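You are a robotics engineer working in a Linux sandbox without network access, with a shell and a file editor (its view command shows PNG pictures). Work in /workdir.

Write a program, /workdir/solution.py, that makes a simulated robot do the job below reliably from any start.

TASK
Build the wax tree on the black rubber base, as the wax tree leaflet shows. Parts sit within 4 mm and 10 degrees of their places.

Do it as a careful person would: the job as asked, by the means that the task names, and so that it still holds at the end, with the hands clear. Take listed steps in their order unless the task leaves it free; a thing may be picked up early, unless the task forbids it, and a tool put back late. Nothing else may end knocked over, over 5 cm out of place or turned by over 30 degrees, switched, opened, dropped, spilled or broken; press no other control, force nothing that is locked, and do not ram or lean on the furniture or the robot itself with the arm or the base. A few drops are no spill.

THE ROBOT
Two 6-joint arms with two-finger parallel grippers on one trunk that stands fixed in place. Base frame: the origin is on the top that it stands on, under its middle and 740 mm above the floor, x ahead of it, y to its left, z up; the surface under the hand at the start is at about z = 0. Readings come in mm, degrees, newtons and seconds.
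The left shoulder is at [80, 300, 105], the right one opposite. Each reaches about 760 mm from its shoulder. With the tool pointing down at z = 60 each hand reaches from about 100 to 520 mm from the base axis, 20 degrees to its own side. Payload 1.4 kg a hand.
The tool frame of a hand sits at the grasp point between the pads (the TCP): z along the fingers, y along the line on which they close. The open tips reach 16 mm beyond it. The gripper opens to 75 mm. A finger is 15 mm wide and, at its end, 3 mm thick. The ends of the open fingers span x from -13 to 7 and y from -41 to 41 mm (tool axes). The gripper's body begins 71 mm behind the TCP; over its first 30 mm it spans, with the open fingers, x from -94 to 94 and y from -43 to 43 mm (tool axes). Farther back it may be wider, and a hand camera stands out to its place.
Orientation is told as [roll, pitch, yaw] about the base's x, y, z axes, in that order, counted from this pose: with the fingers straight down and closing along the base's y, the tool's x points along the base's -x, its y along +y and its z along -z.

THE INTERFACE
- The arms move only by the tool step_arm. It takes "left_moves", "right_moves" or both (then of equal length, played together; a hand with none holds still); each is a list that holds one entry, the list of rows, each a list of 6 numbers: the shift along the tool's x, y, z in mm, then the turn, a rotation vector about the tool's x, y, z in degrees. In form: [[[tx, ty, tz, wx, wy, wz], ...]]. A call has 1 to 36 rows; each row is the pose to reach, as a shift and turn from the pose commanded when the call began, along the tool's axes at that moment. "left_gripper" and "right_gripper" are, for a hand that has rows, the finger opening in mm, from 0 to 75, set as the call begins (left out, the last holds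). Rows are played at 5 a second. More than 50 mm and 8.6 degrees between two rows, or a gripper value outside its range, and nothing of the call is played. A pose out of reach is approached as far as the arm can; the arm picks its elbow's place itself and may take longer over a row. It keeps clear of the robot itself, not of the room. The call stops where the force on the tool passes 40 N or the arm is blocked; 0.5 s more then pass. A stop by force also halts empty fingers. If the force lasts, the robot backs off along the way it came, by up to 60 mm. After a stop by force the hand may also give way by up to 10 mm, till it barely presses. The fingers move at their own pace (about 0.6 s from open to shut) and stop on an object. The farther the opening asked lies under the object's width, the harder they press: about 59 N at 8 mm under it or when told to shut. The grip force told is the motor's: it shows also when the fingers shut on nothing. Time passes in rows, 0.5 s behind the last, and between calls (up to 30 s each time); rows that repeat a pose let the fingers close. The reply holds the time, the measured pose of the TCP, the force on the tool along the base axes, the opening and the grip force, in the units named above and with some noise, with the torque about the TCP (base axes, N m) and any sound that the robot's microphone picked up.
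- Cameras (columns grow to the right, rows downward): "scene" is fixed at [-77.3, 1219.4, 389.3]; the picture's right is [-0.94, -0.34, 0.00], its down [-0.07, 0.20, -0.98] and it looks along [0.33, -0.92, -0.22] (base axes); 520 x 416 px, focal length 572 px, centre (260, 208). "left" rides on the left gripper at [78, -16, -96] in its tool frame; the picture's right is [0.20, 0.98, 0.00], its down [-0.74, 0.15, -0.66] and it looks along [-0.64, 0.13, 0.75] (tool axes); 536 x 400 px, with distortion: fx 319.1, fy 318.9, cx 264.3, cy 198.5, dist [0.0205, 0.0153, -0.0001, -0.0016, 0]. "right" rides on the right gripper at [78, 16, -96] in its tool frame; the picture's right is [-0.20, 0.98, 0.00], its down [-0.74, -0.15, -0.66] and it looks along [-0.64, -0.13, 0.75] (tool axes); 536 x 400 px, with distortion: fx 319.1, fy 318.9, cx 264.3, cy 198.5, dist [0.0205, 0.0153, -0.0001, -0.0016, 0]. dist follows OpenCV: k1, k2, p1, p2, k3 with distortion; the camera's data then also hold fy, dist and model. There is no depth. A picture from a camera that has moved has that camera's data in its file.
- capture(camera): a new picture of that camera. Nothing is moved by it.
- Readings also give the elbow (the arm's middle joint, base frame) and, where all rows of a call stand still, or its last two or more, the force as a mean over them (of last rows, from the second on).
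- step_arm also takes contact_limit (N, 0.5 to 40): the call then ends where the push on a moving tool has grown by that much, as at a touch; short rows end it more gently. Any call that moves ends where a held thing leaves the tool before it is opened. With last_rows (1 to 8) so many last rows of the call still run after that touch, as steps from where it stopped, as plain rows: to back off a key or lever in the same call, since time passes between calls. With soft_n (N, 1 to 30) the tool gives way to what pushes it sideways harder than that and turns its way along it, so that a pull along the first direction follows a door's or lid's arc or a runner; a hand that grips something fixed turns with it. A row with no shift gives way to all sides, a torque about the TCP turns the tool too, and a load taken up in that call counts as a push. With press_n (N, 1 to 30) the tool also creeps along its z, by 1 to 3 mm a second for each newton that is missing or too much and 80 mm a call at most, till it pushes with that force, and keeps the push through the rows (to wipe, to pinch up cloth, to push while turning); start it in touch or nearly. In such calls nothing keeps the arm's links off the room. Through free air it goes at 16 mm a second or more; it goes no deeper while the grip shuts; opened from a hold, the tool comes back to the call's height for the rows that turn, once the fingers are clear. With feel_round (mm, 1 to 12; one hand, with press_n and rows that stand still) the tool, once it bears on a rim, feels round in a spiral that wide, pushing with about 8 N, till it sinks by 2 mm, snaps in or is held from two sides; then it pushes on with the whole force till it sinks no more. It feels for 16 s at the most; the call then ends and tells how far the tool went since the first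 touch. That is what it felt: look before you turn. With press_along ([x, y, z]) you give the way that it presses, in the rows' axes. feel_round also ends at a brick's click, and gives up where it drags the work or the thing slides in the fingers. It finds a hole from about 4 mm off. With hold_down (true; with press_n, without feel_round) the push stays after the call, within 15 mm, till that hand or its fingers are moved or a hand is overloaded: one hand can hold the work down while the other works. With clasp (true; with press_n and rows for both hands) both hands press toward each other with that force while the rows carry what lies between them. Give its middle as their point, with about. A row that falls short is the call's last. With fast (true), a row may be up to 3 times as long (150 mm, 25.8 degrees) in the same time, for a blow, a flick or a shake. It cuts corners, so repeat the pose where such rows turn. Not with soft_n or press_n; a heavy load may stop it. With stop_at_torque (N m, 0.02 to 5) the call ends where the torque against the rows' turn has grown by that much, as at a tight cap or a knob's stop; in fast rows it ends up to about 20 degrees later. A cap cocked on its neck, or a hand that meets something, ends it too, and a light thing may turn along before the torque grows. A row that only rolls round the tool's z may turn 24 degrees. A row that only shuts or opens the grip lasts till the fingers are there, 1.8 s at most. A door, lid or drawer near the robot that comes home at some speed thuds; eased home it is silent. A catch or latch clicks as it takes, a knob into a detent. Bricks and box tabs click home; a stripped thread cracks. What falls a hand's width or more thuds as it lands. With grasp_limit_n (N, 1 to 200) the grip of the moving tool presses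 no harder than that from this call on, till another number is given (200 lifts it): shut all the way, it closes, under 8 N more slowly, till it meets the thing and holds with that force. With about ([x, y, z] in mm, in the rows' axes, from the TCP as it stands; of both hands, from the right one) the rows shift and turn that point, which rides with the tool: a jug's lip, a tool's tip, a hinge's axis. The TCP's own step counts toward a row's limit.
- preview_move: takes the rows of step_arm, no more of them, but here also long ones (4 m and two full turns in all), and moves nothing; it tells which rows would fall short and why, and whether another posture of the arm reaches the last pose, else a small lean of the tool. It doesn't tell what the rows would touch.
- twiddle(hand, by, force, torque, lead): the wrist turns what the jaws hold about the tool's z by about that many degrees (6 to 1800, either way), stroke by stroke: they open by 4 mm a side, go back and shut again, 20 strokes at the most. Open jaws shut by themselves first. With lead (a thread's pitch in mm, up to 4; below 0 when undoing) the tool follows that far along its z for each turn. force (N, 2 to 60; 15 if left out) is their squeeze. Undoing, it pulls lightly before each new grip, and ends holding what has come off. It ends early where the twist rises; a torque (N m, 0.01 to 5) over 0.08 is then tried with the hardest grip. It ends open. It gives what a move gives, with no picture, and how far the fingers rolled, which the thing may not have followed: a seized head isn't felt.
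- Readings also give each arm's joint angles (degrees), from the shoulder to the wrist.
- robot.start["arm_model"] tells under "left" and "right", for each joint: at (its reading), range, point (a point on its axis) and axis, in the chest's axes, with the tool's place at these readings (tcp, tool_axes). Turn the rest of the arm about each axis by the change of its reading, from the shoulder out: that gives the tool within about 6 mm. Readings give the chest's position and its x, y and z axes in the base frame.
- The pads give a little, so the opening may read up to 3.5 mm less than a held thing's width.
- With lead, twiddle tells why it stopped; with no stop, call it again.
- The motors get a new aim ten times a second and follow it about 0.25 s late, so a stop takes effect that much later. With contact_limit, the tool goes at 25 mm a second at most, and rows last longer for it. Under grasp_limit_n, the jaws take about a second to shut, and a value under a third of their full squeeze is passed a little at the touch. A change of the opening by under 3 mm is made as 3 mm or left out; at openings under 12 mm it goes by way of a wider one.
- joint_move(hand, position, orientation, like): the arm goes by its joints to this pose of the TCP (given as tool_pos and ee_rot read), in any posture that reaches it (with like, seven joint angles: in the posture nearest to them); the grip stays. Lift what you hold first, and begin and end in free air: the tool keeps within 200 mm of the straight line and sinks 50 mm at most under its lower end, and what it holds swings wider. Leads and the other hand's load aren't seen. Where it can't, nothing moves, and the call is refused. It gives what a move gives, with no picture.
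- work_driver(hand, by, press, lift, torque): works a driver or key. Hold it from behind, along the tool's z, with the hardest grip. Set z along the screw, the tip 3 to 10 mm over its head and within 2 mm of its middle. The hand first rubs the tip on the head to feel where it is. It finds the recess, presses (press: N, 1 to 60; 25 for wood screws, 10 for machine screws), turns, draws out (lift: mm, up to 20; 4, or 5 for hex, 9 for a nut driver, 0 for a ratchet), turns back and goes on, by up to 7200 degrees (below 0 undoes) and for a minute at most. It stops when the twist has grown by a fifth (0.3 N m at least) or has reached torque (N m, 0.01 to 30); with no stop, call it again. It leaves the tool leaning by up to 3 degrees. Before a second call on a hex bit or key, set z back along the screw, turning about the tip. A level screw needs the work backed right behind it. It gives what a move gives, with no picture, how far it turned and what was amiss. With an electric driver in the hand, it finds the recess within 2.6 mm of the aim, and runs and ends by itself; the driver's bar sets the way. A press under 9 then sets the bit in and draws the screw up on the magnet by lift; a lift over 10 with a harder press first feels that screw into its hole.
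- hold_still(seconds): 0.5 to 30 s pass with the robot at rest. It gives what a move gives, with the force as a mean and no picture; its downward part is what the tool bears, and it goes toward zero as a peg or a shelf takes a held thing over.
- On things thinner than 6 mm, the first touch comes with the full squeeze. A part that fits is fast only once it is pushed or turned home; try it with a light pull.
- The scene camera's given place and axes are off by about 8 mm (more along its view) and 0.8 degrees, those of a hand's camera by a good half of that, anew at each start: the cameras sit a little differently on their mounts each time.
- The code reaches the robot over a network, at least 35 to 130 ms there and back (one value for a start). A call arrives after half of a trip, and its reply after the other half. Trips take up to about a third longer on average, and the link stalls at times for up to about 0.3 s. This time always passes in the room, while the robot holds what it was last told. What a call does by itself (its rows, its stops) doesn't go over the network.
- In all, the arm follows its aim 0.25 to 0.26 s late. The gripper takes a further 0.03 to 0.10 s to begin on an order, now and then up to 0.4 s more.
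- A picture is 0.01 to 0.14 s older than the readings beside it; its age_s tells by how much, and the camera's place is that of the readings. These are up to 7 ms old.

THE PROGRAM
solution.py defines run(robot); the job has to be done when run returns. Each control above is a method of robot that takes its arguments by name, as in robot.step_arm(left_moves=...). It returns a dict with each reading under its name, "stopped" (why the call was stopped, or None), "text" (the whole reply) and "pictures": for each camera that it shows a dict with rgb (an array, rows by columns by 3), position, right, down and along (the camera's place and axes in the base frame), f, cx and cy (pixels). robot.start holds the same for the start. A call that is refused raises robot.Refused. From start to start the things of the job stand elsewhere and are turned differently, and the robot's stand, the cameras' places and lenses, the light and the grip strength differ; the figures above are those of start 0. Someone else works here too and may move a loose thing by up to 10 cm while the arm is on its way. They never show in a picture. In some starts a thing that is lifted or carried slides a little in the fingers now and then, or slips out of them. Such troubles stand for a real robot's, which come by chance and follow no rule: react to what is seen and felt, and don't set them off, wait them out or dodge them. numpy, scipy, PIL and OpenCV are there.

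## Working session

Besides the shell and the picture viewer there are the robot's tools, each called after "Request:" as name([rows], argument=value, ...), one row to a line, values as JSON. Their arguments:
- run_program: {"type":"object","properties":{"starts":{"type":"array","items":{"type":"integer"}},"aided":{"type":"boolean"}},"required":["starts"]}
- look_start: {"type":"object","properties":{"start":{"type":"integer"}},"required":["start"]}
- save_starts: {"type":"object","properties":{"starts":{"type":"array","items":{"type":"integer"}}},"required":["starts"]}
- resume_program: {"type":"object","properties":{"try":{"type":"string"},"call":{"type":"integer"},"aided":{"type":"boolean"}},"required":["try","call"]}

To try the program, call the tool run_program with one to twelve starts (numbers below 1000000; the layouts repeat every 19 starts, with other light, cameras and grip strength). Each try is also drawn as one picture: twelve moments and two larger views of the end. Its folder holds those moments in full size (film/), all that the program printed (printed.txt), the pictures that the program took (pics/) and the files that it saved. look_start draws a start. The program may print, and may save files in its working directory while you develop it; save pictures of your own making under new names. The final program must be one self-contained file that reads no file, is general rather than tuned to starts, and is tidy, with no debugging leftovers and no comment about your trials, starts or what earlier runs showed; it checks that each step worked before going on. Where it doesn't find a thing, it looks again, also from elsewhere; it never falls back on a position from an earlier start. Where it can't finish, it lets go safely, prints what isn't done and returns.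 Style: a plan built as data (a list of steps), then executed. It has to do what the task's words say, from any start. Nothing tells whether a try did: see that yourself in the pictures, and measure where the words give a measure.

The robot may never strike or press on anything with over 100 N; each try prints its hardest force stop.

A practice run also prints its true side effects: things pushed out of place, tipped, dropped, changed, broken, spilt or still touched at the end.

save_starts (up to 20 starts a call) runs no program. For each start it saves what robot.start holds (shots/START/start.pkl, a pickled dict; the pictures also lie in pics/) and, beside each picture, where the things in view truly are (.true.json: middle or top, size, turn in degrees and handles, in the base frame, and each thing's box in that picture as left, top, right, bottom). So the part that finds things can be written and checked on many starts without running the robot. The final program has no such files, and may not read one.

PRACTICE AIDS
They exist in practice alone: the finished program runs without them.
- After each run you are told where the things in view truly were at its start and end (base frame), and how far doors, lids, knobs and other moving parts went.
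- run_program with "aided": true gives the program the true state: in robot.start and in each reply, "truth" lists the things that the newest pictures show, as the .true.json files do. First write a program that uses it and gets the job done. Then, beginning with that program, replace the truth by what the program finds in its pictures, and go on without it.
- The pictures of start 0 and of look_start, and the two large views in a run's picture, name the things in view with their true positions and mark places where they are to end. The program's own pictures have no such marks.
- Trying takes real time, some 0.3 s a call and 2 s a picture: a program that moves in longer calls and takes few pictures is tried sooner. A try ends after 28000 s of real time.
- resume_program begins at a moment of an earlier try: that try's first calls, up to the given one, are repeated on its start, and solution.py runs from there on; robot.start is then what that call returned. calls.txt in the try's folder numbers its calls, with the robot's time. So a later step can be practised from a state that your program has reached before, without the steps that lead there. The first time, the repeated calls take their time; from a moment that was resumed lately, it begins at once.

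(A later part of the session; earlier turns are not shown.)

```bash
cd /workdir; cat src/f_* src/g_*
```

```text
# ---------------------------------------------------------------- moving an arm

class Arm:
    KICK = np.array([2, 1.45, 1.4, 1.35, 1.5, 1.35])  # a jerk of one row stirs a joint at this many times its friction
    YIELD = np.array([0.45, 0.65, 0.65, 0.45, 0.4, 0.4])  # and the joint follows this share of the rest
    FINEST = np.array([0.08, 0.2, 0.2, 0.06, 0.06, 0.06])  # give or take this much

    def __init__(self, robot, side, belief):
        self.robot, self.side, self.stand = robot, side, shift(FEET[side])
        data = robot.start['pictures'][side]
        eye = shift(data['position'])
        eye[:3, :3] = Rotation.from_matrix(np.c_[data['right'], data['down'], data['along']]).as_matrix()
        self.foot = Frame(belief, None, self.stand, variance([2, 2, 3, 0.7, 0.9, 0.01]))
        self.tool = Tool(belief, self.foot)
        self.camera = Frame(belief, self.tool, inv(self.told(robot.start)) @ eye, variance([3, 3, 5, 0.4, 0.4, 0.4]))
        self.lens = Lens(data)
        self.kicks, self.drags = np.array([self.KICK, self.KICK]), np.ones((2, 6))
        self.held, self.deliveries, self.finger_fits, self.trail = None, 0, 0, []
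        self.aim = inverse(inv(self.stand) @ self.told(robot.start))
        self.read(robot.start)

    def told(self, reply):
        pose = shift(reply[f'{self.side}_tool_pos'])
        pose[:3, :3] = Rotation.from_euler('xyz', reply[f'{self.side}_ee_rot'], degrees=True).as_matrix()
        return pose @ FINGERS_DOWN

    def read(self, reply):
        """Takes the joints from their own readings and from the tool's, which together are finer than either."""
        self.angles, self.opening = list(reply[f'{self.side}_joint angles']), reply[f'{self.side}_opening']
        self.force = np.array(reply[f'{self.side}_contact_force'])
        mirror = 1 if self.side == 'right' else -1
        rough = (np.delete(self.angles, 2) - [0, 0, 0, 0, 90, 0]) * [mirror, 1, 1, 1, -mirror, mirror]
        weights = np.repeat([0.3, 0.75], 3)
        miss = six_of(inv(self.stand @ forward(rough)[0]) @ self.told(reply)) * weights
        rates = jacobian(rough) * weights[:, None]
        self.joints = rough + np.linalg.solve(rates.T @ rates + np.eye(6), rates.T @ miss)
        self.tool.follow(self.joints, self.aim)

    def solve(self, poses):
        """The readings at which the tool truly has these poses."""
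        return inverse(inv(self.foot.place()) @ poses) - self.tool.offset()

    def poses(self, joints):
        return self.foot.place() @ forward(joints + self.tool.offset())[0]

    def rates(self, point):
        """How a point of the tool moves and turns, along the table's axes, for a degree of each joint."""
        frame = self.tool.place() @ shift(point)
        return adjoint(shift(-frame[:3, 3]) @ self.tool.place()) @ jacobian(self.joints + self.tool.offset())

    def solids(self):
        tool = self.tool.place()
        fingers = [Solid('black', shape, tool @ shift(side * self.opening / 2 * Y)) for side, shape in FINGERS.items()]
        return fingers + [Solid('black', PALM, tool)]

    def settle(self):
        """Sets the aim to where the arm is, so that rows count from a known pose."""
        pose = self.stand @ forward(self.joints)[0]
        angles = Rotation.from_matrix((pose @ FINGERS_DOWN)[:3, :3]).as_euler('xyz', degrees=True)
        self.aim = self.joints
        try:
            self.read(self.robot.joint_move(hand=self.side, position=pose[:3, 3].tolist(), orientation=angles.tolist(),
                                            like=self.angles))
        except self.robot.Refused:
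            print(f'The {self.side} arm goes on from where it is read.')

    def play(self, rows, opening=None, **options):
        """Plays rows of joint angles, with more rows between those that lie too far apart."""
        rows = np.vstack([self.aim, *rows])
        poses = forward(rows)[0]
        steps = six_of(inv(poses[:-1]) @ poses[1:])
        parts = 1 + np.maximum(norm(steps[:, :3], axis=1) / 47, norm(steps[:, 3:], axis=1) / 8.2).astype(int)
        rows = np.vstack([np.linspace(a, b, n + 1)[1:] for a, b, n in zip(rows, rows[1:], parts)])
        if opening is not None:
            options[f'{self.side}_gripper'] = float(opening)
        for chunk in np.array_split(rows, -(-len(rows) // 36)):
            moves = six_of(inv(forward(self.aim)[0]) @ forward(chunk)[0])
            reply = self.robot.step_arm(**{f'{self.side}_moves': [moves.tolist()]}, **options)
            self.aim = chunk[-1]
            self.read(reply)
            if reply['stopped']:
                self.settle()
                raise Trouble(f"the {self.side} arm was stopped: {reply['stopped']}")

    def grip(self, opening, **options):
        self.play([self.aim] * 2, opening, **options)

    def lead(self, joints, way):
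        """How far the aim has to be ahead of joints that are to move in a way."""
        back, forth = friction(joints) * self.drags
        return np.where(way > 0, forth, -back) * (way != 0)

    def course(self, goal, pace, straight):
        """The rows that lead to a posture, on the shortest way for the joints or for the tool."""
        way = goal - self.joints
        poses = forward(np.linspace(self.joints, goal, 9))[0]
        steps = 8 * six_of(inv(poses[:-1]) @ poses[1:])
        count = 2 + int(max(norm(steps[:, :3], axis=1).max() / 26, norm(steps[:, 3:], axis=1).max() / 5) / pace)
        halfway = inverse(poses[0] @ motion(six_of(inv(poses[0]) @ poses[-1]) / 2))
        bow = 4 * (halfway - self.joints - way / 2) * straight
        shares = (1 - np.cos(np.linspace(0, np.pi, count + 1)[1:, None])) / 2
        slopes = way + (1 - 2 * shares) * bow
        return self.joints + shares * (way + (1 - shares) * bow) + self.lead(goal, slopes * (np.abs(slopes) > 0.3))

    def glide(self, goal, opening=None, pace=1.0, straight=False):
        """Goes to a posture, and learns from where the joints stop how much they drag."""
        rows = self.course(goal, pace, straight)
        self.play([rows, rows[-1], goal], opening)
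        short, lead = goal - self.joints, rows[-1] - goal
        if norm(jacobian(goal) @ short / np.repeat([25, 4], 3)) > 1:
            self.settle()
            raise Trouble(f'the {self.side} arm fell short')
        lesson = np.clip(short * lead / (lead ** 2 + 0.01), -0.4, 0.4)
        self.drags = np.clip(self.drags + 0.2 * lesson * [lead < 0, lead > 0], 0.5, 2)

    def lift(self, height):
        self.glide(raised(self.joints, height), pace=0.4, straight=True)

    def press(self, goal, point, force):
        """Goes to a posture nearby and bears down at a point of the tool. Then it lets up and stays where it is."""
        lead = -force * self.rates(point)[2] / (1000 * RAD * STIFFNESS)
        rows = self.course(goal, 0.15, False)
        self.play([rows, rows[-1] + lead / 2] + [rows[-1] + lead] * 2)
        self.play([self.joints])

    def sink(self, point, depth):
        """Lowers a point of the tool by the shoulder alone, on a known arc, while friction locks the other joints."""
        self.nudge(-SHOULDER * depth / self.rates(point)[2, 1])

    def nudge(self, change):
        """Turns joints by a little. Small turns are made as jerks, whose size is learnt from how far the joints follow."""
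        start, sign, size = self.joints, np.sign(change), np.abs(change)
        jerked, which = size < 0.6, ((sign > 0).astype(int), np.arange(6))
        lag, lead = friction(start)[which], self.lead(start, change * ~jerked)
        first = np.where(jerked, sign * (self.kicks[which] * lag + size / self.YIELD), lead + 0.7 * change)
        self.play([start + row for row in [first] + [lead + change] * (0 if jerked.all() else 3) + [change]])
        followed = (self.joints - start) * sign
        lesson = np.clip(0.4 * (size - followed) / self.YIELD, -0.3, 0.3) / lag + 0.08 * (followed < 0.04)
        self.kicks[which] = np.clip(self.kicks[which] + lesson * jerked * (size > 0), 0.8, 2.8)

    def strictness(self, point, tolerance):
        """Like `rates`, in tolerances; a shift sideways counts as it will be when the shoulder has made up the height."""
        rates = self.rates(point)
        slant = rates[:, 1] / rates[2, 1] * [1, 1, 0, 1, 1, 1]
        return (rates - np.outer(slant, rates[2])) / np.array(tolerance)[:, None]

    def mend(self, goal, rates):
        """Nudges the arm toward a posture, by those few joints that promise the most. Tells whether any did."""
        error = rates @ (goal - self.joints)
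        chosen = grid(*[(0, 1)] * 6)
        changes = chosen * (np.linalg.pinv(rates * chosen[:, None]) @ error)
        scatter = chosen * np.clip(0.06 + 0.35 * np.abs(changes), self.FINEST, 0.25) * norm(rates, axis=0)
        left = ((error - changes @ rates.T) ** 2).sum(1)
        change = changes[np.argmin(left + left ** 2 / 8 + (scatter ** 2).sum(1))]
        if leeway(self.joints + change) < 0:
            raise Trouble(f'the {self.side} arm does not reach that far')
        if change.any():
            self.nudge(change / max(1, np.abs(change).max() / 4))
        return change.any()
# ---------------------------------------------------------------- seeing

class Ground:
    """A map of where the table has been seen to be bare. Elsewhere there may be boards, blocks and bars."""

    CELL, CLUTTER = 4, 18
    XS, YS = np.arange(0, 680, CELL), np.arange(-520, 760, CELL)
    POINTS = grid(XS, YS, [0])

    def __init__(self):
        self.bare, self.margins = np.zeros(len(self.POINTS)), np.full(len(self.POINTS), -np.inf)

    def note(self, picture, camera, hidden):
        seen = carry(inv(camera), self.POINTS)
        pixels, far = picture.pixels(seen), norm(seen, axis=1)
        shown = picture.shows(pixels, 1) & (seen[:, 2] > 1) & (far < min(2.5 * camera[2, 3], 450))
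        column, row = pixels[shown].round().astype(int).T
        grey = picture.grey[row, column]
        trust = 0.5 * (1 - hidden[row, column]) * np.where(grey, 1, (camera[2, 3] / far[shown]) ** 3)  # low views miss spots behind things
        self.bare[shown] += trust * (grey - self.bare[shown])
        bare = np.uint8(self.bare > 0.3).reshape(len(self.XS), -1)
        outside, inside = (cv2.distanceTransform(mask, cv2.DIST_L2, 5).ravel() for mask in (bare, 1 - bare))
        self.margins = self.CELL * (outside - inside)

    def height(self, points):
        """How high the clutter may be under each point."""
        cells = ((points - self.POINTS[0]) / self.CELL).round().astype(int)
        margins = self.margins[np.ravel_multi_index((cells[..., 0], cells[..., 1]), (len(self.XS), len(self.YS)), 'clip')]
        return np.interp(margins, (-8, 12), (self.CLUTTER, 0))


class World:
    """The arms and the things that their cameras have found."""

    BOARD_TOP = 14
    SHOVE = [4, 4, 0.05, 0.1, 0.1, 6]  # how a thing may move on the table,
    WOBBLE = [0.3, 0.3, 0.6, 3, 3, 4]  # in its seat,
    SLIDE = [3, 0.5, 3, 3, 9, 3]  # and in the fingers, along the tool's axes

    def __init__(self, robot):
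        self.robot, self.belief, self.ground, self.things = robot, Belief(), Ground(), []
        self.arms = [Arm(robot, side, self.belief) for side in FEET]
        self.losses = []  # where things have gone missing
        self.bearings = []  # directions in which the right camera has seen things that the left one found

    def oriented(self, arm):
        """Whether an arm knows its place well enough not to take a pattern for its neighbour."""
        return arm is self.arms[0] or len(self.bearings) > 2

    def other(self, arm):
        return self.arms[arm is self.arms[0]]

    def loose(self, name):
        """The things of a name that lie on their own and were seen there from two places."""
        return [thing for thing in self.things if thing.name == name and not thing.parent and thing.proven]

    def borne(self, thing):
        return [other for other in self.things if thing in other.stack()[1:]]

    def load(self, arm):
        return [thing for thing in self.things if arm.held in thing.stack()]

    @staticmethod
    def slide(thing, sigmas):
        """The covariance for a held thing that shifts and turns between the pads, along the tool's axes."""
        effect = adjoint(inv(thing.pose) @ shift(PINCH))
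        return effect @ variance(sigmas) @ effect.T

    def jolt(self, thing):
        """The covariance for how a thing may have moved on its own, if it is not where it was."""
        if isinstance(thing.parent, Tool):
            return self.slide(thing, self.SLIDE)
        if thing.parent:
            return variance(self.WOBBLE)
        steady = not thing.kind.foot and not fallen(thing.pose)
        return level_variance(thing.pose, self.SHOVE) + (not steady) * variance(self.WOBBLE)

    def forget(self, thing):
        for each in [each for each in self.things if thing in each.stack()]:
            self.losses += [each.middle()] * each.proven
            self.things.remove(each)
            self.belief.remove(each)

    def solids(self, arm):
        """The solids of the hands, and of each thing that may be in view, in the frame of an arm's camera."""
        back = inv(arm.camera.place())

        def in_view(solid):
            middle = carry(solid.pose, solid.shape.middle)
            return (np.abs(middle[:2]) < middle[2] * arm.lens.centre / arm.lens.focal + 1.3 * solid.shape.radius).all()

        hands = [solid._replace(pose=back @ solid.pose) for each in self.arms for solid in each.solids()]
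        things = {thing: Solid(thing.kind.colour, thing.kind.shape, back @ thing.place()) for thing in self.things}
        return list(filter(in_view, hands)), {thing: solid for thing, solid in things.items() if in_view(solid)}

    def capture(self, arm):
        return Picture(self.robot.capture(camera=arm.side)['pictures'][arm.side])

    def learn(self, rates, fit, floor):
        """The measurement that a fit amounts to, where it is no better than a floor; and how surprising it is."""
        strength, axes = np.linalg.eigh(fit.information)
        axes, strength = axes[:, strength > 1e-3].T, strength[strength > 1e-3]
        sensitivity, surprise = axes @ rates, axes @ fit.pull / strength
        noise = np.diag(1 / strength) + axes @ floor @ axes.T
        oddness = surprise @ np.linalg.solve(sensitivity @ self.belief.spread @ sensitivity.T + noise, surprise)
        return (sensitivity, surprise, noise), oddness

    def find_fingers(self, picture, arm):
        """Finds how a camera sits on its hand from the outline of the fingers."""
        pieces = [shape.points[piece] + side * arm.opening / 2 * Y for side, shape in FINGERS.items() for piece in shape.pieces]
        pose, rates = arm.tool.seen_from(arm.camera)
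        roots = Solid('black', Shape([grid((-90, 5), (-80, 80), (-42, -100))]), pose)
        fit = picture.fit(Solid('black', Shape(pieces), pose), rates @ self.belief.spread @ rates.T, [roots], True)
        if fit and fit.share > 0.72:
            self.belief.measure(*self.learn(rates, fit, variance([0.3] * 3 + [0.25] * 3))[0])
            arm.finger_fits += 1

    def look(self, arm, explore=False, steady=()):
        """Takes a picture and brings the belief up to date; the steady things have just been seen by the other camera.
        Tells for the things that it could judge whether they are there."""
        picture = self.capture(arm)
        if arm.finger_fits < 3 and arm.opening > 70:
            self.find_fingers(picture, arm)
        eye, oriented = arm.camera.place()[:3, 3], self.oriented(arm)
        ranges = {thing: norm(thing.middle() - eye) for thing in self.solids(arm)[1] if oriented or not thing.kind.foot}
        near = sorted((thing for thing in ranges if ranges[thing] < 450), key=ranges.get)[:None if explore else 16]
        near.sort(key=lambda thing: (not thing.proven, len(thing.misses), ranges[thing] / thing.kind.shape.radius ** 0.5))
        verdicts = {}
        for thing in near:
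            movable = list(itertools.takewhile(lambda each: each not in steady and not verdicts.get(each), thing.stack()))
            verdict = self.track(picture, arm, thing, movable, any(verdicts.values()))
            if verdict is not None:
                verdicts[thing] = verdict
                self.judge(thing, verdict, eye)
            if verdict and not oriented:
                thing.note(self.bearings, eye)
        for older, thing in itertools.combinations(list(self.things), 2):
            double = thing.kind.colour == older.kind.colour and not thing.proven and not older.misses
            if double and norm(thing.middle() - older.middle()) < 0.7 * older.kind.shape.radius:
                self.forget(thing)
        if oriented:
            hands, things = self.solids(arm)
            known = grown(picture.paint(hands + [solid for thing, solid in things.items() if not thing.misses]), 2)
            self.ground.note(picture, arm.camera.place(), known)
        if oriented and explore:
            self.discover(picture, arm, 1 - known)
            self.follow_base(picture, arm)
        return verdicts

    def judge(self, thing, seen, eye):
        """Notes whether a thing was seen. One that is missed from several sides is gone, unless what bears it has moved."""
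        if seen:
            thing.misses.clear()
            thing.note(thing.sights, eye)
        elif not any(below.misses for below in thing.stack()[1:]):
            thing.note(thing.misses, eye)
            if len(thing.misses) > thing.proven + bool(thing.parent) and not self.borne(thing) and not isinstance(thing.parent, Tool):
                self.forget(thing)

    def follow_base(self, picture, arm):
        """If the base has turned up elsewhere, moves the tree there."""
        bases = self.loose('base')
        if len(bases) < 2 or not bases[0].misses:
            return
        old, new = bases[0], bases[-1]
        new.pose = shift(new.pose[:3, 3] - old.pose[:3, 3]) @ old.pose
        for thing in sorted(self.borne(old), key=lambda thing: len(thing.stack())):
            thing.sights, thing.misses = [], []
            thing.loosen(self.jolt(thing) if thing.kind.foot else variance([0, 0, 0, 0, 0, 4]))
            if thing.parent is old:
                thing.parent = new
            elif not thing.kind.foot:
                self.turn_tier(picture, arm, thing)
        self.forget(old)

    def turn_tier(self, picture, arm, wheel):
        """Turns a wheel with its patterns till their colours agree with a picture."""
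        tier = [wheel] + [thing for thing in self.things if thing.parent is wheel and thing.kind.foot]

        def agreement(yaw):
            pose = inv(arm.camera.place()) @ wheel.place() @ turn(yaw * Z) @ inv(wheel.place())
            solids = [Solid(thing.kind.colour, thing.kind.shape, pose @ thing.place()) for thing in tier]
            return sum(cv2.mean(picture.likeness[solid.colour], picture.paint([solid]))[0] for solid in solids) - abs(yaw) / 3000

        wheel.pose = wheel.pose @ turn(max(range(-180, 180, 4), key=agreement) * Z)

    def hiding(self, arm, thing):
        """The solids that may hide some of a thing."""
        hands, things = self.solids(arm)
        solids = hands + [solid for other, solid in things.items() if other is not thing]
        place = thing.place()
        if thing.kind.foot and place[2, 3] < self.BOARD_TOP and not fallen(place):
            solids.append(Solid('wood', BOARD, inv(arm.camera.place()) @ shift(place[:3, 3] * [1, 1, 0])))
        return solids

    def track(self, picture, arm, thing, movable, anchored):
        """Fits a thing that may have moved with some of its stack. Gives whether it is there, or None if the picture
        cannot tell. Unless the picture is anchored by other things, the arm may be off as well."""
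        kind = thing.kind
        pose, rates = thing.seen_from(arm.camera)
        solid, others = Solid(kind.colour, kind.shape, pose), self.hiding(arm, thing)
        watched = thing is self.other(arm).held  # the camera that rides with it misjudges its distance alike each time
        doubt = watched * shift_variance(0.006 * self.other(arm).camera.seen_from(thing)[0][:3, 3])
        spread, sight = rates @ self.belief.spread @ rates.T + doubt, inv(pose)[:3, 3]
        scale = picture.focal[0] / norm(sight)
        fit = picture.fit(solid, spread, others, search=scale * (np.diag(spread) @ [1, 1, 1, 0.3, 0.3, 0]) ** 0.5 > 3)
        if fit is None or fit.count < max(0.45 * scale * kind.shape.radius, 14) and not watched:
            return None
        plain = fit.count > 1.2 * scale * kind.shape.radius and scale > 0.9
        if fit.share < 0.8:
            wide = 3 * spread + sum(rates[:, each.rows] @ self.jolt(each) @ rates[:, each.rows].T for each in movable)
            second = picture.fit(solid, wide, others, search=True)
            if second and second.share > max(0.5 + fit.share / 2, 0.78) and second.count > 0.7 * fit.count:
                fit = second
            elif fit.share < 0.62 and plain and movable and self.respin(picture, thing, solid, wide, others):
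                return self.track(picture, arm, thing, [], anchored)
        if fit.share < (0.62 if thing.proven else 0.75):
            return False if plain and fit.share < 0.5 else None
        floor = variance([0.05, 0.05, 0.05, 0.25, 0.25, 0.4 if kind.period else 1000]) + shift_variance(0.002 * sight)
        thing.loosen(doubt)
        for boldness in 0.3, 1, 4:
            measurement, oddness = self.learn(rates, fit, floor)
            if oddness < 25:
                break
            if anchored and not movable:
                return None
            for each in movable:
                each.loosen(boldness * self.jolt(each))
            if not anchored:
                arm.tool.doubt()
            if not thing.proven:
                thing.sights.clear()
        self.belief.measure(*measurement)
        return True

    def respin(self, picture, thing, solid, spread, others):
        """Tries whether a part on the tree has spun in its seat, and if so turns it."""
        stride = thing.kind.period // 6 * isinstance(thing.parent, Thing)
        spin = variance([0, 0, 0, 3, 3, stride / 2])
        fits = [picture.fit(solid._replace(pose=solid.pose @ turn(k * stride * Z)), spread + spin, others, search=True)
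                for k in range(-2, 4) if stride]
        best = max((fit for fit in fits if fit and fit.share > 0.85 and fit.count > 20), key=lambda fit: fit.count * fit.share ** 4, default=None)
        if best:
            thing.pose = thing.pose @ turn(six_of(inv(solid.pose) @ best.pose)[3:])
            thing.loosen(spin + self.jolt(thing))
        return bool(best)

    def discover(self, picture, arm, free):
        """Tries to explain each patch of colour that no known thing accounts for."""
        for colour, mask in picture.masks.items():
            mask = cv2.morphologyEx(mask, cv2.MORPH_CLOSE, np.ones((9, 9))) if colour == 'black' else mask
            patches = cv2.morphologyEx(mask.astype(np.uint8) * free, cv2.MORPH_OPEN, np.ones((9, 9) if colour == 'black' else (1, 1)))
            boxes = cv2.connectedComponentsWithStats(patches)[2][1:]
            for box in sorted(boxes[boxes[:, 4] > 70].tolist(), key=lambda box: -box[4])[:8]:
                for score, name, pose in self.guesses(picture, arm, colour, (mask - 0.5) * free, box)[:2]:
                    if score > 0.5 and self.admit(picture, arm, name, pose):
                        break

    def resting_poses(self, kind):
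        """The ways in which a kind stands or lies, or leans on something after a fall, each at many headings."""
        yield [shift(kind.foot * Z) @ turn(yaw * Z) for yaw in range(0, kind.period % 360 or 1, 12)]
        leaning = itertools.product((60, 90, 120), range(0, kind.period or 1, 45))
        for tilt, roll in {*kind.lying, *(leaning if self.losses and kind.lying else ())}:
            pose = turn(tilt * X) @ turn(roll * Z)
            pose[2, 3] = -carry(pose, kind.shape.points)[:, 2].min()
            yield [turn(yaw * Z) @ pose for yaw in range(0, 360, 15)]

    def guesses(self, picture, arm, colour, evidence, box):
        """For each way of resting, the pose that best explains a patch, as (score, name, pose); the best comes first."""
        camera, found = arm.camera.place(), []

        def put(pose, shape, pixel):
            middle, ray = carry(pose, shape.middle), camera[:3, :3] @ picture.ray(pixel)
            reach = np.clip((middle[2] - camera[2, 3]) / min(ray[2], -0.01), 60, 480)
            return shift((camera[:3, 3] + reach * ray - middle) * [1, 1, 0]) @ pose

        def slid(pose, shape):
            solid = Solid(colour, shape, inv(camera) @ pose)
            score, move = picture.match(solid, evidence, box)
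            return score, put(pose, shape, picture.pixels(carry(solid.pose, shape.middle)) + move)

        centre = np.array(box[:2]) + np.array(box[2:4]) / 2
        if -430 * unit(camera[:3, :3] @ picture.ray(centre))[2] < camera[2, 3] - 30:
            return found
        for name, kind in KINDS.items():
            for poses in self.resting_poses(kind) if kind.colour == colour else ():
                score, pose = max((slid(put(pose, kind.shape, centre), kind.shape) for pose in poses), key=lambda pair: pair[0])
                if score > 0.3:
                    score, pose = slid(pose, kind.shape)
                    found.append((score - 0.05 * fallen(pose), name, pose))
        return sorted(found, key=lambda guess: -guess[0])

    def admit(self, picture, arm, name, pose):
        """Adds a thing if its outline fits near a guessed pose."""
        kind, camera = KINDS[name], arm.camera.place()
        resting = [9, 14, 14] if fallen(pose) else [0.15, 0.3, 0.3]
        thing = Thing(self.belief, name, pose, level_variance(pose, [4, 4, *resting, 10]))
        self.things.append(thing)
        seen, rates = thing.seen_from(arm.camera)
        sight, others = inv(seen)[:3, 3], self.hiding(arm, thing)
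        sight = sight / (pose[2, :3] @ sight)
        height = pose[2, :3] @ (rates @ self.belief.spread @ rates.T)[:3, :3] @ pose[2, :3]
        spread = level_variance(pose, [2, 2, 0.1, resting[1] + 1, resting[2] + 1, 10]) + height * shift_variance(sight)
        fit = picture.fit(Solid(kind.colour, kind.shape, seen), spread, others, search=True)
        scale = picture.focal[0] / norm(pose[:3, 3] - camera[:3, 3])
        if fit is None or fit.share < 0.75 or fit.count < 1.1 * scale * kind.shape.radius:
            self.forget(thing)
            return False
        thing.loosen(level_variance(pose, [60, 60, 0, 0, 0, 20]))
        self.belief.measure(*self.learn(rates, fit, variance([0.3, 0.3, 0.3, 1, 1, 2 if kind.period else 1000])
                                        + shift_variance(2 * sight))[0])
        thing.note(thing.sights, camera[:3, 3])
        return True
```

```bash
cd /workdir; cat src/h_*; cat dev/util.py dev/devsol.py dev/drops.py dev/build.sh dev/resume.py
```

```text
# ---------------------------------------------------------------- getting about

def posture(reach, height, yaw, tilt):
    return inverse(shift(reach * X) @ grasp_pose(height, yaw, tilt))


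def view_postures():
    ahead = np.array([posture(*choice) for choice in grid(range(130, 560, 60), range(70, 330, 50), (-50, -25, 0, 25, 50),
                                                           range(-20, 71, 15))])
    ahead = ahead[leeway(ahead) > 4]
    swings = np.random.default_rng(0).uniform(0, 20, len(ahead))
    return np.vstack([ahead + np.outer(swings + first, SWING) for first in range(-120, 120, 20)])


TUCKED, ALOFT, VIEWS = posture(150, 180, 0, 14), posture(300, 340, 0, 55), view_postures()
MAST = np.array([(-0.25 * z, 0, z, 55) for z in range(20, 500, 60)])
COLUMNS = np.array([(x, y, z, 45) for x, y, _ in FEET.values() for z in (20, 60, 100)])
LINK_BALLS = np.array([(*np.maximum(1 - np.abs(np.arange(4) - at), 0), radius) for at, radius in  # as blends of the joints' places
                       [(0.6, 50), (0.8, 50), (1, 70), (1.2, 65), (1.4, 55), (1.6, 50), (1.8, 47), (2, 47), (2.5, 45), (3, 45)]])
HAND_BALLS = np.array([(85, 0, -100, 30), (35, 0, -110, 30), (-45, 0, -130, 50), (-85, 0, -166, 45)]
                      + [(x, side * y, z, r) for side in (-1, 1)
                         for x, y, z, r in [(-5, 38, -2, 20), (-20, 35, -45, 40), (-60, 30, -75, 45)]])
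HAND_WIRE, FINGER_WIRES = HAND.wire(60), {side: shape.wire(25) for side, shape in FINGERS.items()}
TABLE = grid(range(0, 620, 40), range(-480, 740, 40), [20])


class Pilot(World):
    """Moves the arms clear of all things, and points their cameras."""

    LEAFLET_FOOT = 460  # till the leaflet is found, it is taken to stand right behind the parts and all across the table
    OTHER_JOB = (300, 450)  # tall things may stand this far ahead, and this far to the right of the base
    MOST_VIEWS = 45

    def __init__(self, robot):
        super().__init__(robot)
        self.dice = np.random.default_rng(0)

    @staticmethod
    def arm_balls(arm, joints=None):
        joints = arm.joints if joints is None else joints
        links = LINK_BALLS[:, :4] @ carry(arm.foot.place(), forward(joints)[1])
        return np.r_[np.c_[links, LINK_BALLS[:, 4]], np.c_[carry(arm.poses(joints), HAND_BALLS[:, :3]), HAND_BALLS[:, 3]]]

    def obstacles(self, skipped=()):
        return np.vstack([MAST, COLUMNS] + [thing.balls() for thing in self.things if thing not in skipped])

    def load_balls(self, arm):
        balls = np.vstack([np.zeros((0, 4))] + [thing.balls() for thing in self.load(arm)])
        return np.c_[carry(inv(arm.tool.place()), balls[:, :3]), balls[:, 3]]

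    def clearance(self, arm, joints, opening, balls, load=True):
        """For each posture, the distance of hand, load and forearm from the nearest of some balls; 60 at the most."""
        local = carry(inv(arm.poses(joints)), balls[:, :3])
        near = (np.abs(local - [-8, 0, -75]) - balls[:, 3:] < [172, 130, 185]).all(-1)
        points, gaps = local[near], np.full(near.shape, np.inf)
        folded = np.c_[points[:, 0], np.abs(points[:, 1]) - opening / 2, points[:, 2]]
        from_fingers = np.maximum(FINGERS[1].distance(folded), norm(np.maximum(folded * [1, -1, 1] - [6.4, 0, 15], 0), axis=1))
        gaps[near] = np.min([from_fingers, HAND.distance(points)]
                            + [norm(points - ball[:3], axis=1) - ball[3] for ball in self.load_balls(arm) if load], axis=0)
        knots = carry(arm.foot.place(), forward(joints)[1])
        for ball in LINK_BALLS:
            gaps = np.minimum(gaps, cdist(ball[:4] @ knots, balls[:, :3]) - ball[4])
        return np.minimum((gaps - balls[:, 3]).min(1), 60)

    def corners(self, arm, joints, opening, load=True):
        fingers = [wire + side * opening / 2 * Y for side, wire in FINGER_WIRES.items()]
        balls = [ball[:3] + ball[3] * np.r_[np.eye(3), -np.eye(3)] for ball in self.load_balls(arm) if load]
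        return carry(arm.poses(joints), np.vstack(fingers + balls + [HAND_WIRE]))

    def room(self, corners):
        """How far hands are from the leaflet, from where the next job may be, and from the robot's back."""
        x, y, z = np.moveaxis(corners, -1, 0)
        leaflet = (corners - self.LEAFLET_FOOT * X) @ SHEET[:3, 2]
        for found in self.loose('leaflet')[-1:]:
            leaflet = LEAFLET.distance(carry(inv(found.pose), corners.reshape(-1, 3))).reshape(x.shape)
        base = max([thing.pose[1, 3] for thing in self.loose('base')], default=FEET['left'][1])
        other_job = np.maximum(self.OTHER_JOB[0] - x, y - base + self.OTHER_JOB[1])
        return np.minimum(np.minimum(leaflet, other_job), x + 120).min(-1)

    def route(self, arm, goal, opening, balls):
        """The postures through which the way to a goal is short and clear, and many postures along that way."""
        ends = np.array([arm.joints, goal])
        stops = [*ends, *arm.trail[-6:], *(TUCKED + np.outer(self.dice.uniform(0, 30) + np.arange(-105, 90, 30), SWING))]
        for joints in *ends, ends.mean(0):
            stops += [joints + share * (toward - joints) * (1 - SWING) for toward in (ALOFT, TUCKED) for share in (0.2, 0.5, 1)]
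            stops += [raised(joints, 40), raised(joints, 100), joints + 20 * SWING, joints - 20 * SWING, joints - 15 * SHOULDER]
        stops = np.array(stops)
        counts = 2 + (norm((stops[:, None] - stops) * [1, 1, 1, 0.7, 0.5, 0.3], axis=-1) / 2).astype(int)

        def margins(way):
            corners = self.corners(arm, way, opening)
            return np.c_[self.clearance(arm, way, opening, balls), corners[..., 2].min(1) - Ground.CLUTTER - 6,
                         self.room(corners), 4 * leeway(way)]

        def risk(way):
            left = margins(way)
            return np.inf if (left < least).any() else (np.maximum(28 - left[:, :3], 0) ** 2).sum() / 15

        costs, ways, least = counts + 5.0, {}, np.minimum(margins(ends).min(0), 12) - 4
        while True:
            before, legs, last = dijkstra(costs, indices=0, return_predecessors=True)[1], [], 1
            if before[last] < 0:
                raise Trouble(f'the {arm.side} arm has no free way')
            while last:
                legs.insert(0, (before[last], last))
                last = before[last]
            if all(leg in ways for leg in legs):
                return [stops[last] for _, last in legs], np.vstack([ways[leg] for leg in legs])
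            for leg in set(legs) - set(ways):
                ways[leg] = np.linspace(*stops[list(leg)], counts[leg])
                costs[leg] += risk(ways[leg])

    def drive(self, arm, goal, opening=None):
        """Takes an arm to a posture, round the things and the other arm."""
        balls = np.r_[self.obstacles(self.load(arm)), self.arm_balls(self.other(arm))]
        for joints in self.route(arm, goal, max(arm.opening, opening or 0), balls)[0]:
            arm.trail.append(arm.joints)
            arm.glide(joints, opening)

    def travel(self, arm, goal, opening=None):
        """Takes an arm to a posture; the other arm folds up and swings aside first if it is in the way."""
        other, width = self.other(arm), max(arm.opening, opening or 0)
        way = np.vstack([self.route(arm, goal, width, self.obstacles(self.load(arm)))[1], raised(goal, -50)])

        def gap(joints):
            return self.clearance(arm, way, width, self.arm_balls(other, joints)).min()

        if gap(other.joints) < 50:
            self.drive(other, max(TUCKED + np.outer([0, 30, 60, 90], SWING) * np.sign(other.stand[1, 3]), key=gap))
        self.drive(arm, goal, opening)

    @staticmethod
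    def in_sight(arm, views, points, radius):
        """For each posture and point: whether a ball there is in plain view past the open fingers, and the way to it."""
        cameras, lens = arm.poses(views) @ arm.camera.pose, arm.lens
        back = inv(arm.camera.pose)
        hand = [Solid('black', shape, back @ shift(side * 37.5 * Y)) for side, shape in FINGERS.items()]
        free = cv2.distanceTransform(np.pad(1 - lens.paint(hand + [Solid('black', PALM, back)]), 1), cv2.DIST_L2, 3)
        seen = carry(inv(cameras).astype(np.float32), points.astype(np.float32))
        pixels = seen[..., :2] / np.maximum(seen[..., 2:], 1) * lens.focal + lens.centre + 1
        column, row = np.moveaxis(np.clip(pixels, 0, lens.size + 1).astype(int), -1, 0)
        return free[row, column] * seen[..., 2] > radius * lens.focal[0], points - cameras[:, None, :3, 3]

    def coverage(self, arm, views, things):
        """How well, from 0 to 1, each posture shows each spot of the table, and each of some things from a new side."""
        plain, ways = self.in_sight(arm, views, np.vstack([TABLE] + [thing.middle() for thing in things]), 22)
        far = norm(ways, axis=-1)
        shares = plain * np.clip((420 - far) / 130, 0, 1) * np.clip(-2.5 * ways[..., 2] / far - 0.8, 0, 1)
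        for i, thing in enumerate(things, len(TABLE)):
            for before in thing.misses + thing.sights * (not thing.checked) if self.oriented(arm) else self.bearings:
                shares[:, i] *= ways[:, i] @ before < (Thing.APART - 0.02) * far[:, i]
        return shares

    def best_view(self, arm, views, merits, balls):
        """The posture of the highest merit that is well clear of all things and has a way to it, and that merit."""
        for batch in np.array_split(np.argsort(-merits)[:1500], 15):
            corners = self.corners(arm, views[batch], 75)
            clear = (self.clearance(arm, views[batch], 75, balls) > 40) & (self.room(corners) > 25)
            for i in batch[clear & (corners[..., 2].min(1) > 85) & (merits[batch] > 0)][:1]:
                with suppress(Trouble):
                    self.route(arm, views[i], 75, balls)
                    return merits[i], views[i]
        return 0, None

    def survey(self, found, views=MOST_VIEWS):
        """Looks over the table till `found()` holds and no thing is in doubt; first where things were lost or are known to be."""
        fresh = np.ones(len(TABLE))
        for _ in range(views):
            doubtful = [thing for thing in self.things if (thing.misses or not thing.checked) and len(thing.misses) < 3
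                        and not isinstance(thing.parent, Tool) and not any(below.misses for below in thing.stack()[1:])]
            if found() and not any(thing.proven for thing in doubtful) and all(map(self.oriented, self.arms)):
                break
            landmarks = [thing for thing in self.things if thing.proven and not thing.kind.foot]
            anchors = self.losses or [thing.middle() for thing in self.things if thing.proven] or [self.arms[0].tool.place()[:3, 3]]
            away = norm((TABLE[:, None] - anchors)[..., :2], axis=-1).min(1)
            weights = np.r_[fresh / (1 + (away / 130) ** 4) * (not found()), [3 + 12 * thing.proven for thing in doubtful]]
            options = []
            for arm in self.arms if self.loose('base') else self.arms[:1]:
                stride = norm((VIEWS - arm.joints) * [1, 1, 1, 0.5, 0.5, 0.3], axis=1)
                some = (stride > 12) & (self.dice.random(len(VIEWS)) < 0.33)
                if self.oriented(arm):
                    merits = self.coverage(arm, VIEWS[some], doubtful) @ weights * (0.3 if arm.held else 1)
                else:
                    merits = self.coverage(arm, VIEWS[some], landmarks)[:, len(TABLE):].sum(1) * 30
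                balls = np.r_[self.obstacles(self.load(arm)), self.arm_balls(self.other(arm), TUCKED)]
                options.append((*self.best_view(arm, VIEWS[some], merits / (1 + (stride[some] / 70) ** 2), balls), arm))
            merit, view, arm = max(options, key=lambda option: option[0])
            if not merit:
                break
            self.travel(arm, view, None if arm.held else 75)
            covered = self.coverage(arm, arm.joints[None], doubtful)[0] * self.oriented(arm)
            verdicts, eye = self.look(arm, explore=True), arm.camera.place()[:3, 3]
            fresh *= 1 - 0.8 * covered[:len(TABLE)]
            for thing in itertools.compress(doubtful, covered[len(TABLE):] > 0.5):
                if thing.parent:  # it may be hidden by the rest of the tree
                    thing.note(thing.misses or thing.sights, eye)
                elif thing not in verdicts:
                    self.judge(thing, False, eye)
        for thing in [thing for thing in self.things if not thing.proven]:
            self.forget(thing)
        if found():
            self.losses.clear()

    def watch(self, arm, point, goal):
        """Brings the other camera to where it sees a point from the side while an arm works there; gives its arm or none."""
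        other = self.other(arm)
        views = np.vstack([other.joints, VIEWS])
        plain, ways = (a[:, 0] for a in self.in_sight(other, views, point[None], 42))
        far, sight = norm(ways, axis=1), unit(point - (arm.poses(goal) @ arm.camera.pose)[:3, 3])
        merits = plain * norm(np.cross(unit(ways), sight), axis=1) ** 2 / np.maximum(far, 220)
        solids = [solid._replace(pose=arm.poses(goal) @ inv(arm.tool.place()) @ solid.pose) for solid in arm.solids()]
        solids += [Solid('', thing.kind.shape, thing.place()) for thing in self.things if thing is not arm.held]
        for spot in point, point + 12 * Z:
            hidden = np.zeros(plain.sum(), bool)
            for _, shape, pose in solids:
                hidden |= np.isfinite(shape.hit(carry(inv(pose), spot), -unit(ways[plain]) @ pose[:3, :3]))
            merits[plain] *= 1 - 0.5 * hidden
        merits /= 1 + norm(views - other.joints, axis=1) ** 0.5 / 25
        balls = np.r_[self.obstacles(), self.arm_balls(arm), self.arm_balls(arm, goal)]
        merit, view = self.best_view(other, views, merits, balls)
        if merit and norm(view - other.joints) > 0:
            self.drive(other, view, 75)
        return [other] if merit else []
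import sys,pickle,time,re
sys.path.insert(0,'/workdir/x');sys.path.insert(0,'/workdir/dev')
import wax
from wax import *
from sheet import sheet
np.set_printoptions(precision=2,suppress=True,linewidth=200)
def overlay(W,arm,pic,sc=2,gamma=.8):
    im=cv2.resize((255*(pic.rgb.clip(0,255)/255)**gamma).astype(np.uint8),None,fx=sc,fy=sc,interpolation=cv2.INTER_CUBIC)
    hands,things=W.solids(arm)
    for t,s in list(things.items())+[(None,h) for h in hands]:
        P,N=pic.contour(s,W.hiding(arm,t) if t else [])
        c=(255,128,0) if t is None else (255,0,255) if t.misses else (0,255,255) if t.proven else (255,255,255)
        for u in((pic.pixels(carry(s.pose,P))+.5)*sc).astype(int): im[u[1],u[0]]=c;im[u[1],u[0]-1]=c
    return im[::-1,::-1].copy()
def desc(t):
    T=t.place();return f"{t.name}({T[0,3]:.1f},{T[1,3]:.1f},{T[2,3]:.1f} y{heading(T[:3,0]):.0f} l{lean(T):.1f} e{len(t.sights)} m{len(t.misses)})"
class Rec:
    """robot proxy that counts calls and logs replies"""
    def __init__(s,robot):
        s._r=robot;s.start=robot.start;s.Refused=robot.Refused;s.n=0;s.last=robot.start;s.log=[];s.t0=time.time();s.truth=None;s.where={}
    def __getattr__(s,name):
        if name.startswith('_'): raise AttributeError(name)
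        def f(**k):
            s.n+=1;r=getattr(s._r,name)(**k)
            if name!='capture': s.last=r
            else: s.truth=r.get('truth')
            ex={a:b for a,b in r.items() if not a.startswith(('left','right','chest','truth','pictures','text','time_s')) and b}
            if ex: print('   !!',s.n,name,ex)
            tx=[l for l in r['text'].splitlines() if not l.startswith(('left_','right_','chest','time_s','truth'))]
            key=re.sub(r'[-0-9.]','',str(tx)[:150])
            if tx and name=='step_arm' and (key not in s.where or 'short' in key): print('   !!',s.n,str(tx)[:400]);s.where[key]=1
            for t in r.get('truth') or []:
                if 'base' in t['name'] or 'board' in t['name']:
                    p=np.array(t['centre']);q=s.where.get(t['name'],p)
                    if norm(p-q)>1.9: print('   !! moved',s.n,t['name'],q,p)
                    s.where[t['name']]=p
            return r
        return f
    def __getstate__(s): return {'n':s.n}
def snap(W,arm,tag):
    cv2.imwrite(f'o_{W.robot.n:04d}_{arm.side[0]}_{tag}.jpg',overlay(W,arm,W.lastpic)[...,::-1],[1,92])
_cap=World.capture
def cap(s,arm):
    World.lastpic=_cap(s,arm);return World.lastpic
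World.capture=cap
def save(W,extra=None):
    pickle.dump((W,extra),open(f'ck_{W.robot.n}.pkl','wb'));print('CHECKPOINT',W.robot.n)
class _Any(tuple):
    def __new__(c,*a): return tuple.__new__(c,a)
class _U(pickle.Unpickler):
    def find_class(s,m,n): return _Any if n=='Step' else super().find_class(m,n)
def unpickle(path):
    W,extra=_U(open(path,'rb')).load();W.plan=wax.PLAN;W.__dict__.setdefault('touch_ups',Counter());W.__dict__.setdefault('dead_ends',Counter());[a.__dict__.setdefault('trail',[]) for a in W.arms];return W,extra
def load(path,R):
    W,extra=unpickle(path);R.n=W.robot.n;W.robot=R
    for a in W.arms: a.robot=R
    return W,extra
def tree(W):
    o=[]
    for st in PLAN:
        sit=sorted(W.sitting(st).items(),key=lambda p:heading(p[1].pose[:3,3]))
        if sit: o.append(st.part[:2]+' '+' '.join((lambda f:f"{f.twist:+.0f}/{f.tilt:.0f}"+(f"(b{f.beside:.1f} h{f.height:.1f})" if max(f.beside,abs(f.height))>1.5 else ''))(seat.offset(t))+'?'*len(t.misses) for t,seat in sit))
    print('TREE',' | '.join(o))
def instrument(R,every=True):
    ol=World.look;oln=World.learn;ot=World.track;notes=[]
    def learn(s,rates,fit,floor):
        o=oln(s,rates,fit,floor);notes.append(f'{fit.share:.2f}/{fit.count}/{o[1]:.0f}');return o
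    def track(s,p,arm,t,*a):
        M,H=t.seen_from(arm.camera);sg=np.sqrt(np.linalg.eigvalsh((H@s.belief.spread@H.T)[:2,:2])[-1])
        n=len(notes);r=ot(s,p,arm,t,*a)
        if len(notes)>n and t.kind.foot and sg>5: notes[-1]+=f'~{sg:.0f}'
        if len(notes)>n: notes[-1]=t.name[:2]+('*' if t.parent and not isinstance(t.parent,Thing) else '')+notes[-1]
        elif r is False: notes.append(t.name[:2]+'MISS')
        return r
    def look(s,arm,explore=False,steady=()):
        notes.clear();before=list(s.things);seen=ol(s,arm,explore,steady)
        o=f"{R.n} t{R.last['time_s']} look {arm.side[0]} "+' '.join(notes)
        new=[desc(t) for t in s.things if t not in before];lost=[desc(t) for t in before if t not in s.things]
        if new:o+=f' NEW {new}'
        if lost:o+=f' LOST {lost}'
        print(o)
        f=getattr(World,'focus',None)
        if f and f[0] in s.things:
            t,seat=f;M,H=t.seen_from(seat.parent);print('      in seat',six_of(inv(seat.place())@t.place()),'sd',np.sqrt(np.diag(H@s.belief.spread@H.T))[:3],'on',six_of(seat.parent.place()) if seat.parent else '')
        if every: snap(s,arm,'')
        back=inv(arm.camera.place())
        pickle.dump(dict(n=R.n,truth=R.truth,side=arm.side,cam=arm.camera.place(),tools=[(back@a.tool.place(),a.opening) for a in s.arms],things=[(t.name,back@t.place(),seen.get(t),len(t.misses)) for t in s.things]),open('looks.pkl','ab'))
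        return seen
    World.look=look;World.learn=learn;World.track=track
    on=Arm.nudge;og=Arm.glide;ogr=Arm.grip;op=Arm.play;om=Arm.mend;osk=Arm.sink;opr=Arm.press;oput=Fitter.put
    def nudge(a,c):
        q=a.joints;tag[0]='nudge';on(a,c);print('      nudge',c,'got',a.joints-q)
    def glide(a,g,*b,**k):
        tag[0]='glide'
        try: og(a,g,*b,**k)
        finally: print('      glide',a.side,g.round(),'err',a.joints-g,a.tool.place()[:3,3].round(),'F',a.force)
    def mend(a,g,r):
        print('      error',r@(g-a.joints));return om(a,g,r)
    def grip(a,*b,**k):
        tag[0]='grip';ogr(a,*b,**k);print('      grip',b,a.opening,R.last[a.side+'_gripper_force'])
    def sink(a,p,d):
        q=a.joints;tag[0]='sink';osk(a,p,d);print(f'      SINK {d:.1f}',a.joints-q,'F',a.force)
    def press(a,g,p,f):
        q=a.joints;tag[0]='press';opr(a,g,p,f);print('      PRESS',f,g-q,'got',a.joints-q,'F',R.log[-2]['F'])
    def play(a,rows,*b,**k):
        e=dict(n=R.n,side=a.side,tag=tag[0],q0=a.joints,aim0=a.aim,rows=np.vstack(rows),held=a.held and a.held.name)
        op(a,rows,*b,**k);e.update(q1=a.joints,F=a.force);R.log.append(e);pickle.dump(e,open('moves.pkl','ab'))
    def put(s,arm,seat,*b):
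        World.focus=(arm.held,seat)
        try: return oput(s,arm,seat,*b)
        finally: World.focus=None
    opick=Fitter.approach;oadv=Builder.advance
    def pick(s,arm,t,g,w,*a):
        print('PICK',R.n,arm.side,desc(t),'width',w,'tilt %.0f'%((180-lean(g))*-np.sign(g[2,0])));opick(s,arm,t,g,w,*a)
    def advance(s,step):
        save(s);tree(s)
        return oadv(s,step)
    ost=Fitter.straighten
    def straighten(s,arm,t,g,w,seat):
        print('STRAIGHTEN',R.n,t.name,np.array(seat.offset(t)))
        World.focus=(t,seat)
        try: ost(s,arm,t,g,w,seat)
        finally: World.focus=None;print('STRAIGHTENED',R.n,t.name,np.array(seat.offset(t)))
    Fitter.straighten=straighten
    ors=World.respin
    def respin(s,p,t,*a):
        q=t.pose;r=ors(s,p,t,*a)
        if r: print('RESPIN',R.n,t.name,six_of(inv(q)@t.pose)[3:])
        return r
    World.respin=respin
    opk=Fitter.pick
    def pk(s,arm,t,g,w): opk(s,arm,t,g,w);print('in hand',six_of(t.pose@g))
    Fitter.pick=pk
    och=Builder.choose
    def choose(s,*a):
        t=time.time();r=och(s,*a);print('choose cost %.0f'%r.cost,'relay' if r.seat and not r.seat.parent else '','%.1f s'%(time.time()-t));return r
    Builder.choose=choose
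    Fitter.approach=pick;Builder.advance=advance
    tag=[''];Arm.nudge=nudge;Arm.glide=glide;Arm.grip=grip;Arm.play=play;Arm.mend=mend;Arm.sink=sink;Arm.press=press;Fitter.put=put
def records(path):
    f=open(path,'rb')
    while True:
        try: yield pickle.load(f)
        except EOFError: return

import sys; sys.path.insert(0,'/workdir/dev')
from util import *
import traceback
def go(W,first,last=8):
    for count in range(first,last+1):
        if not W.do(W.plan[:count]): break
    W.persist(W.withdraw,4)
    print('Not done',[s.title for s in W.plan if not W.holds(s)])
def run(robot):
    R=Rec(robot);instrument(R)
    try:
        if robot.start['time_s']>0: exec(open('/workdir/dev/resume.py').read(),dict(globals(),R=R))
        else: exec(open('/workdir/dev/fresh.py').read(),dict(globals(),R=R))
    except Exception: traceback.print_exc(file=sys.stdout)
    print('\n'*60+' '*3000)
import random
def with_drops(R,p,seed,names=None):
    rnd=random.Random(seed);opk=Fitter.pick;done=[]
    def pick(s,arm,t,g,w):
        fresh=not t.parent and not fallen(t.pose) and not any(fallen(x.pose) and not x.parent and x.proven for x in s.things) and not s.missing(s.plan)
        opk(s,arm,t,g,w)
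        if fresh and rnd.random()<p and (names is None or t.name in names) and (t.kind.foot or t.name not in done):
            done.append(t.name);print('   !! DROP',R.n,t.name,t.place()[:3,3]);arm.grip(arm.opening+12);raise Trouble('dropped on purpose')
    Fitter.pick=pick
#!/bin/sh
cd /workdir; python3 - <<'P'
import glob
open('dev/wax.py','w').write('\n\n\n'.join(open(f).read().strip('\n') for f in sorted(glob.glob('src/*.py')))+'\n')
P
W,_=load('/workdir/runs/022_start10/ck_1125.pkl',R)
for st in PLAN[6:7]*2:
    for t,seat in sorted(W.sitting(st).items(),key=lambda p:heading(p[1].pose[:3,3])):
        tr=W.transfers(t,t.place(),[seat._replace(play=-1)],t.kind.grips[:1])[0]
        print('COST',tr.cost)
        if tr.cost<150:
            W.persist(lambda:W.straighten(*tr[1:]) or True,1) or W.recover()
        tree(W)
```

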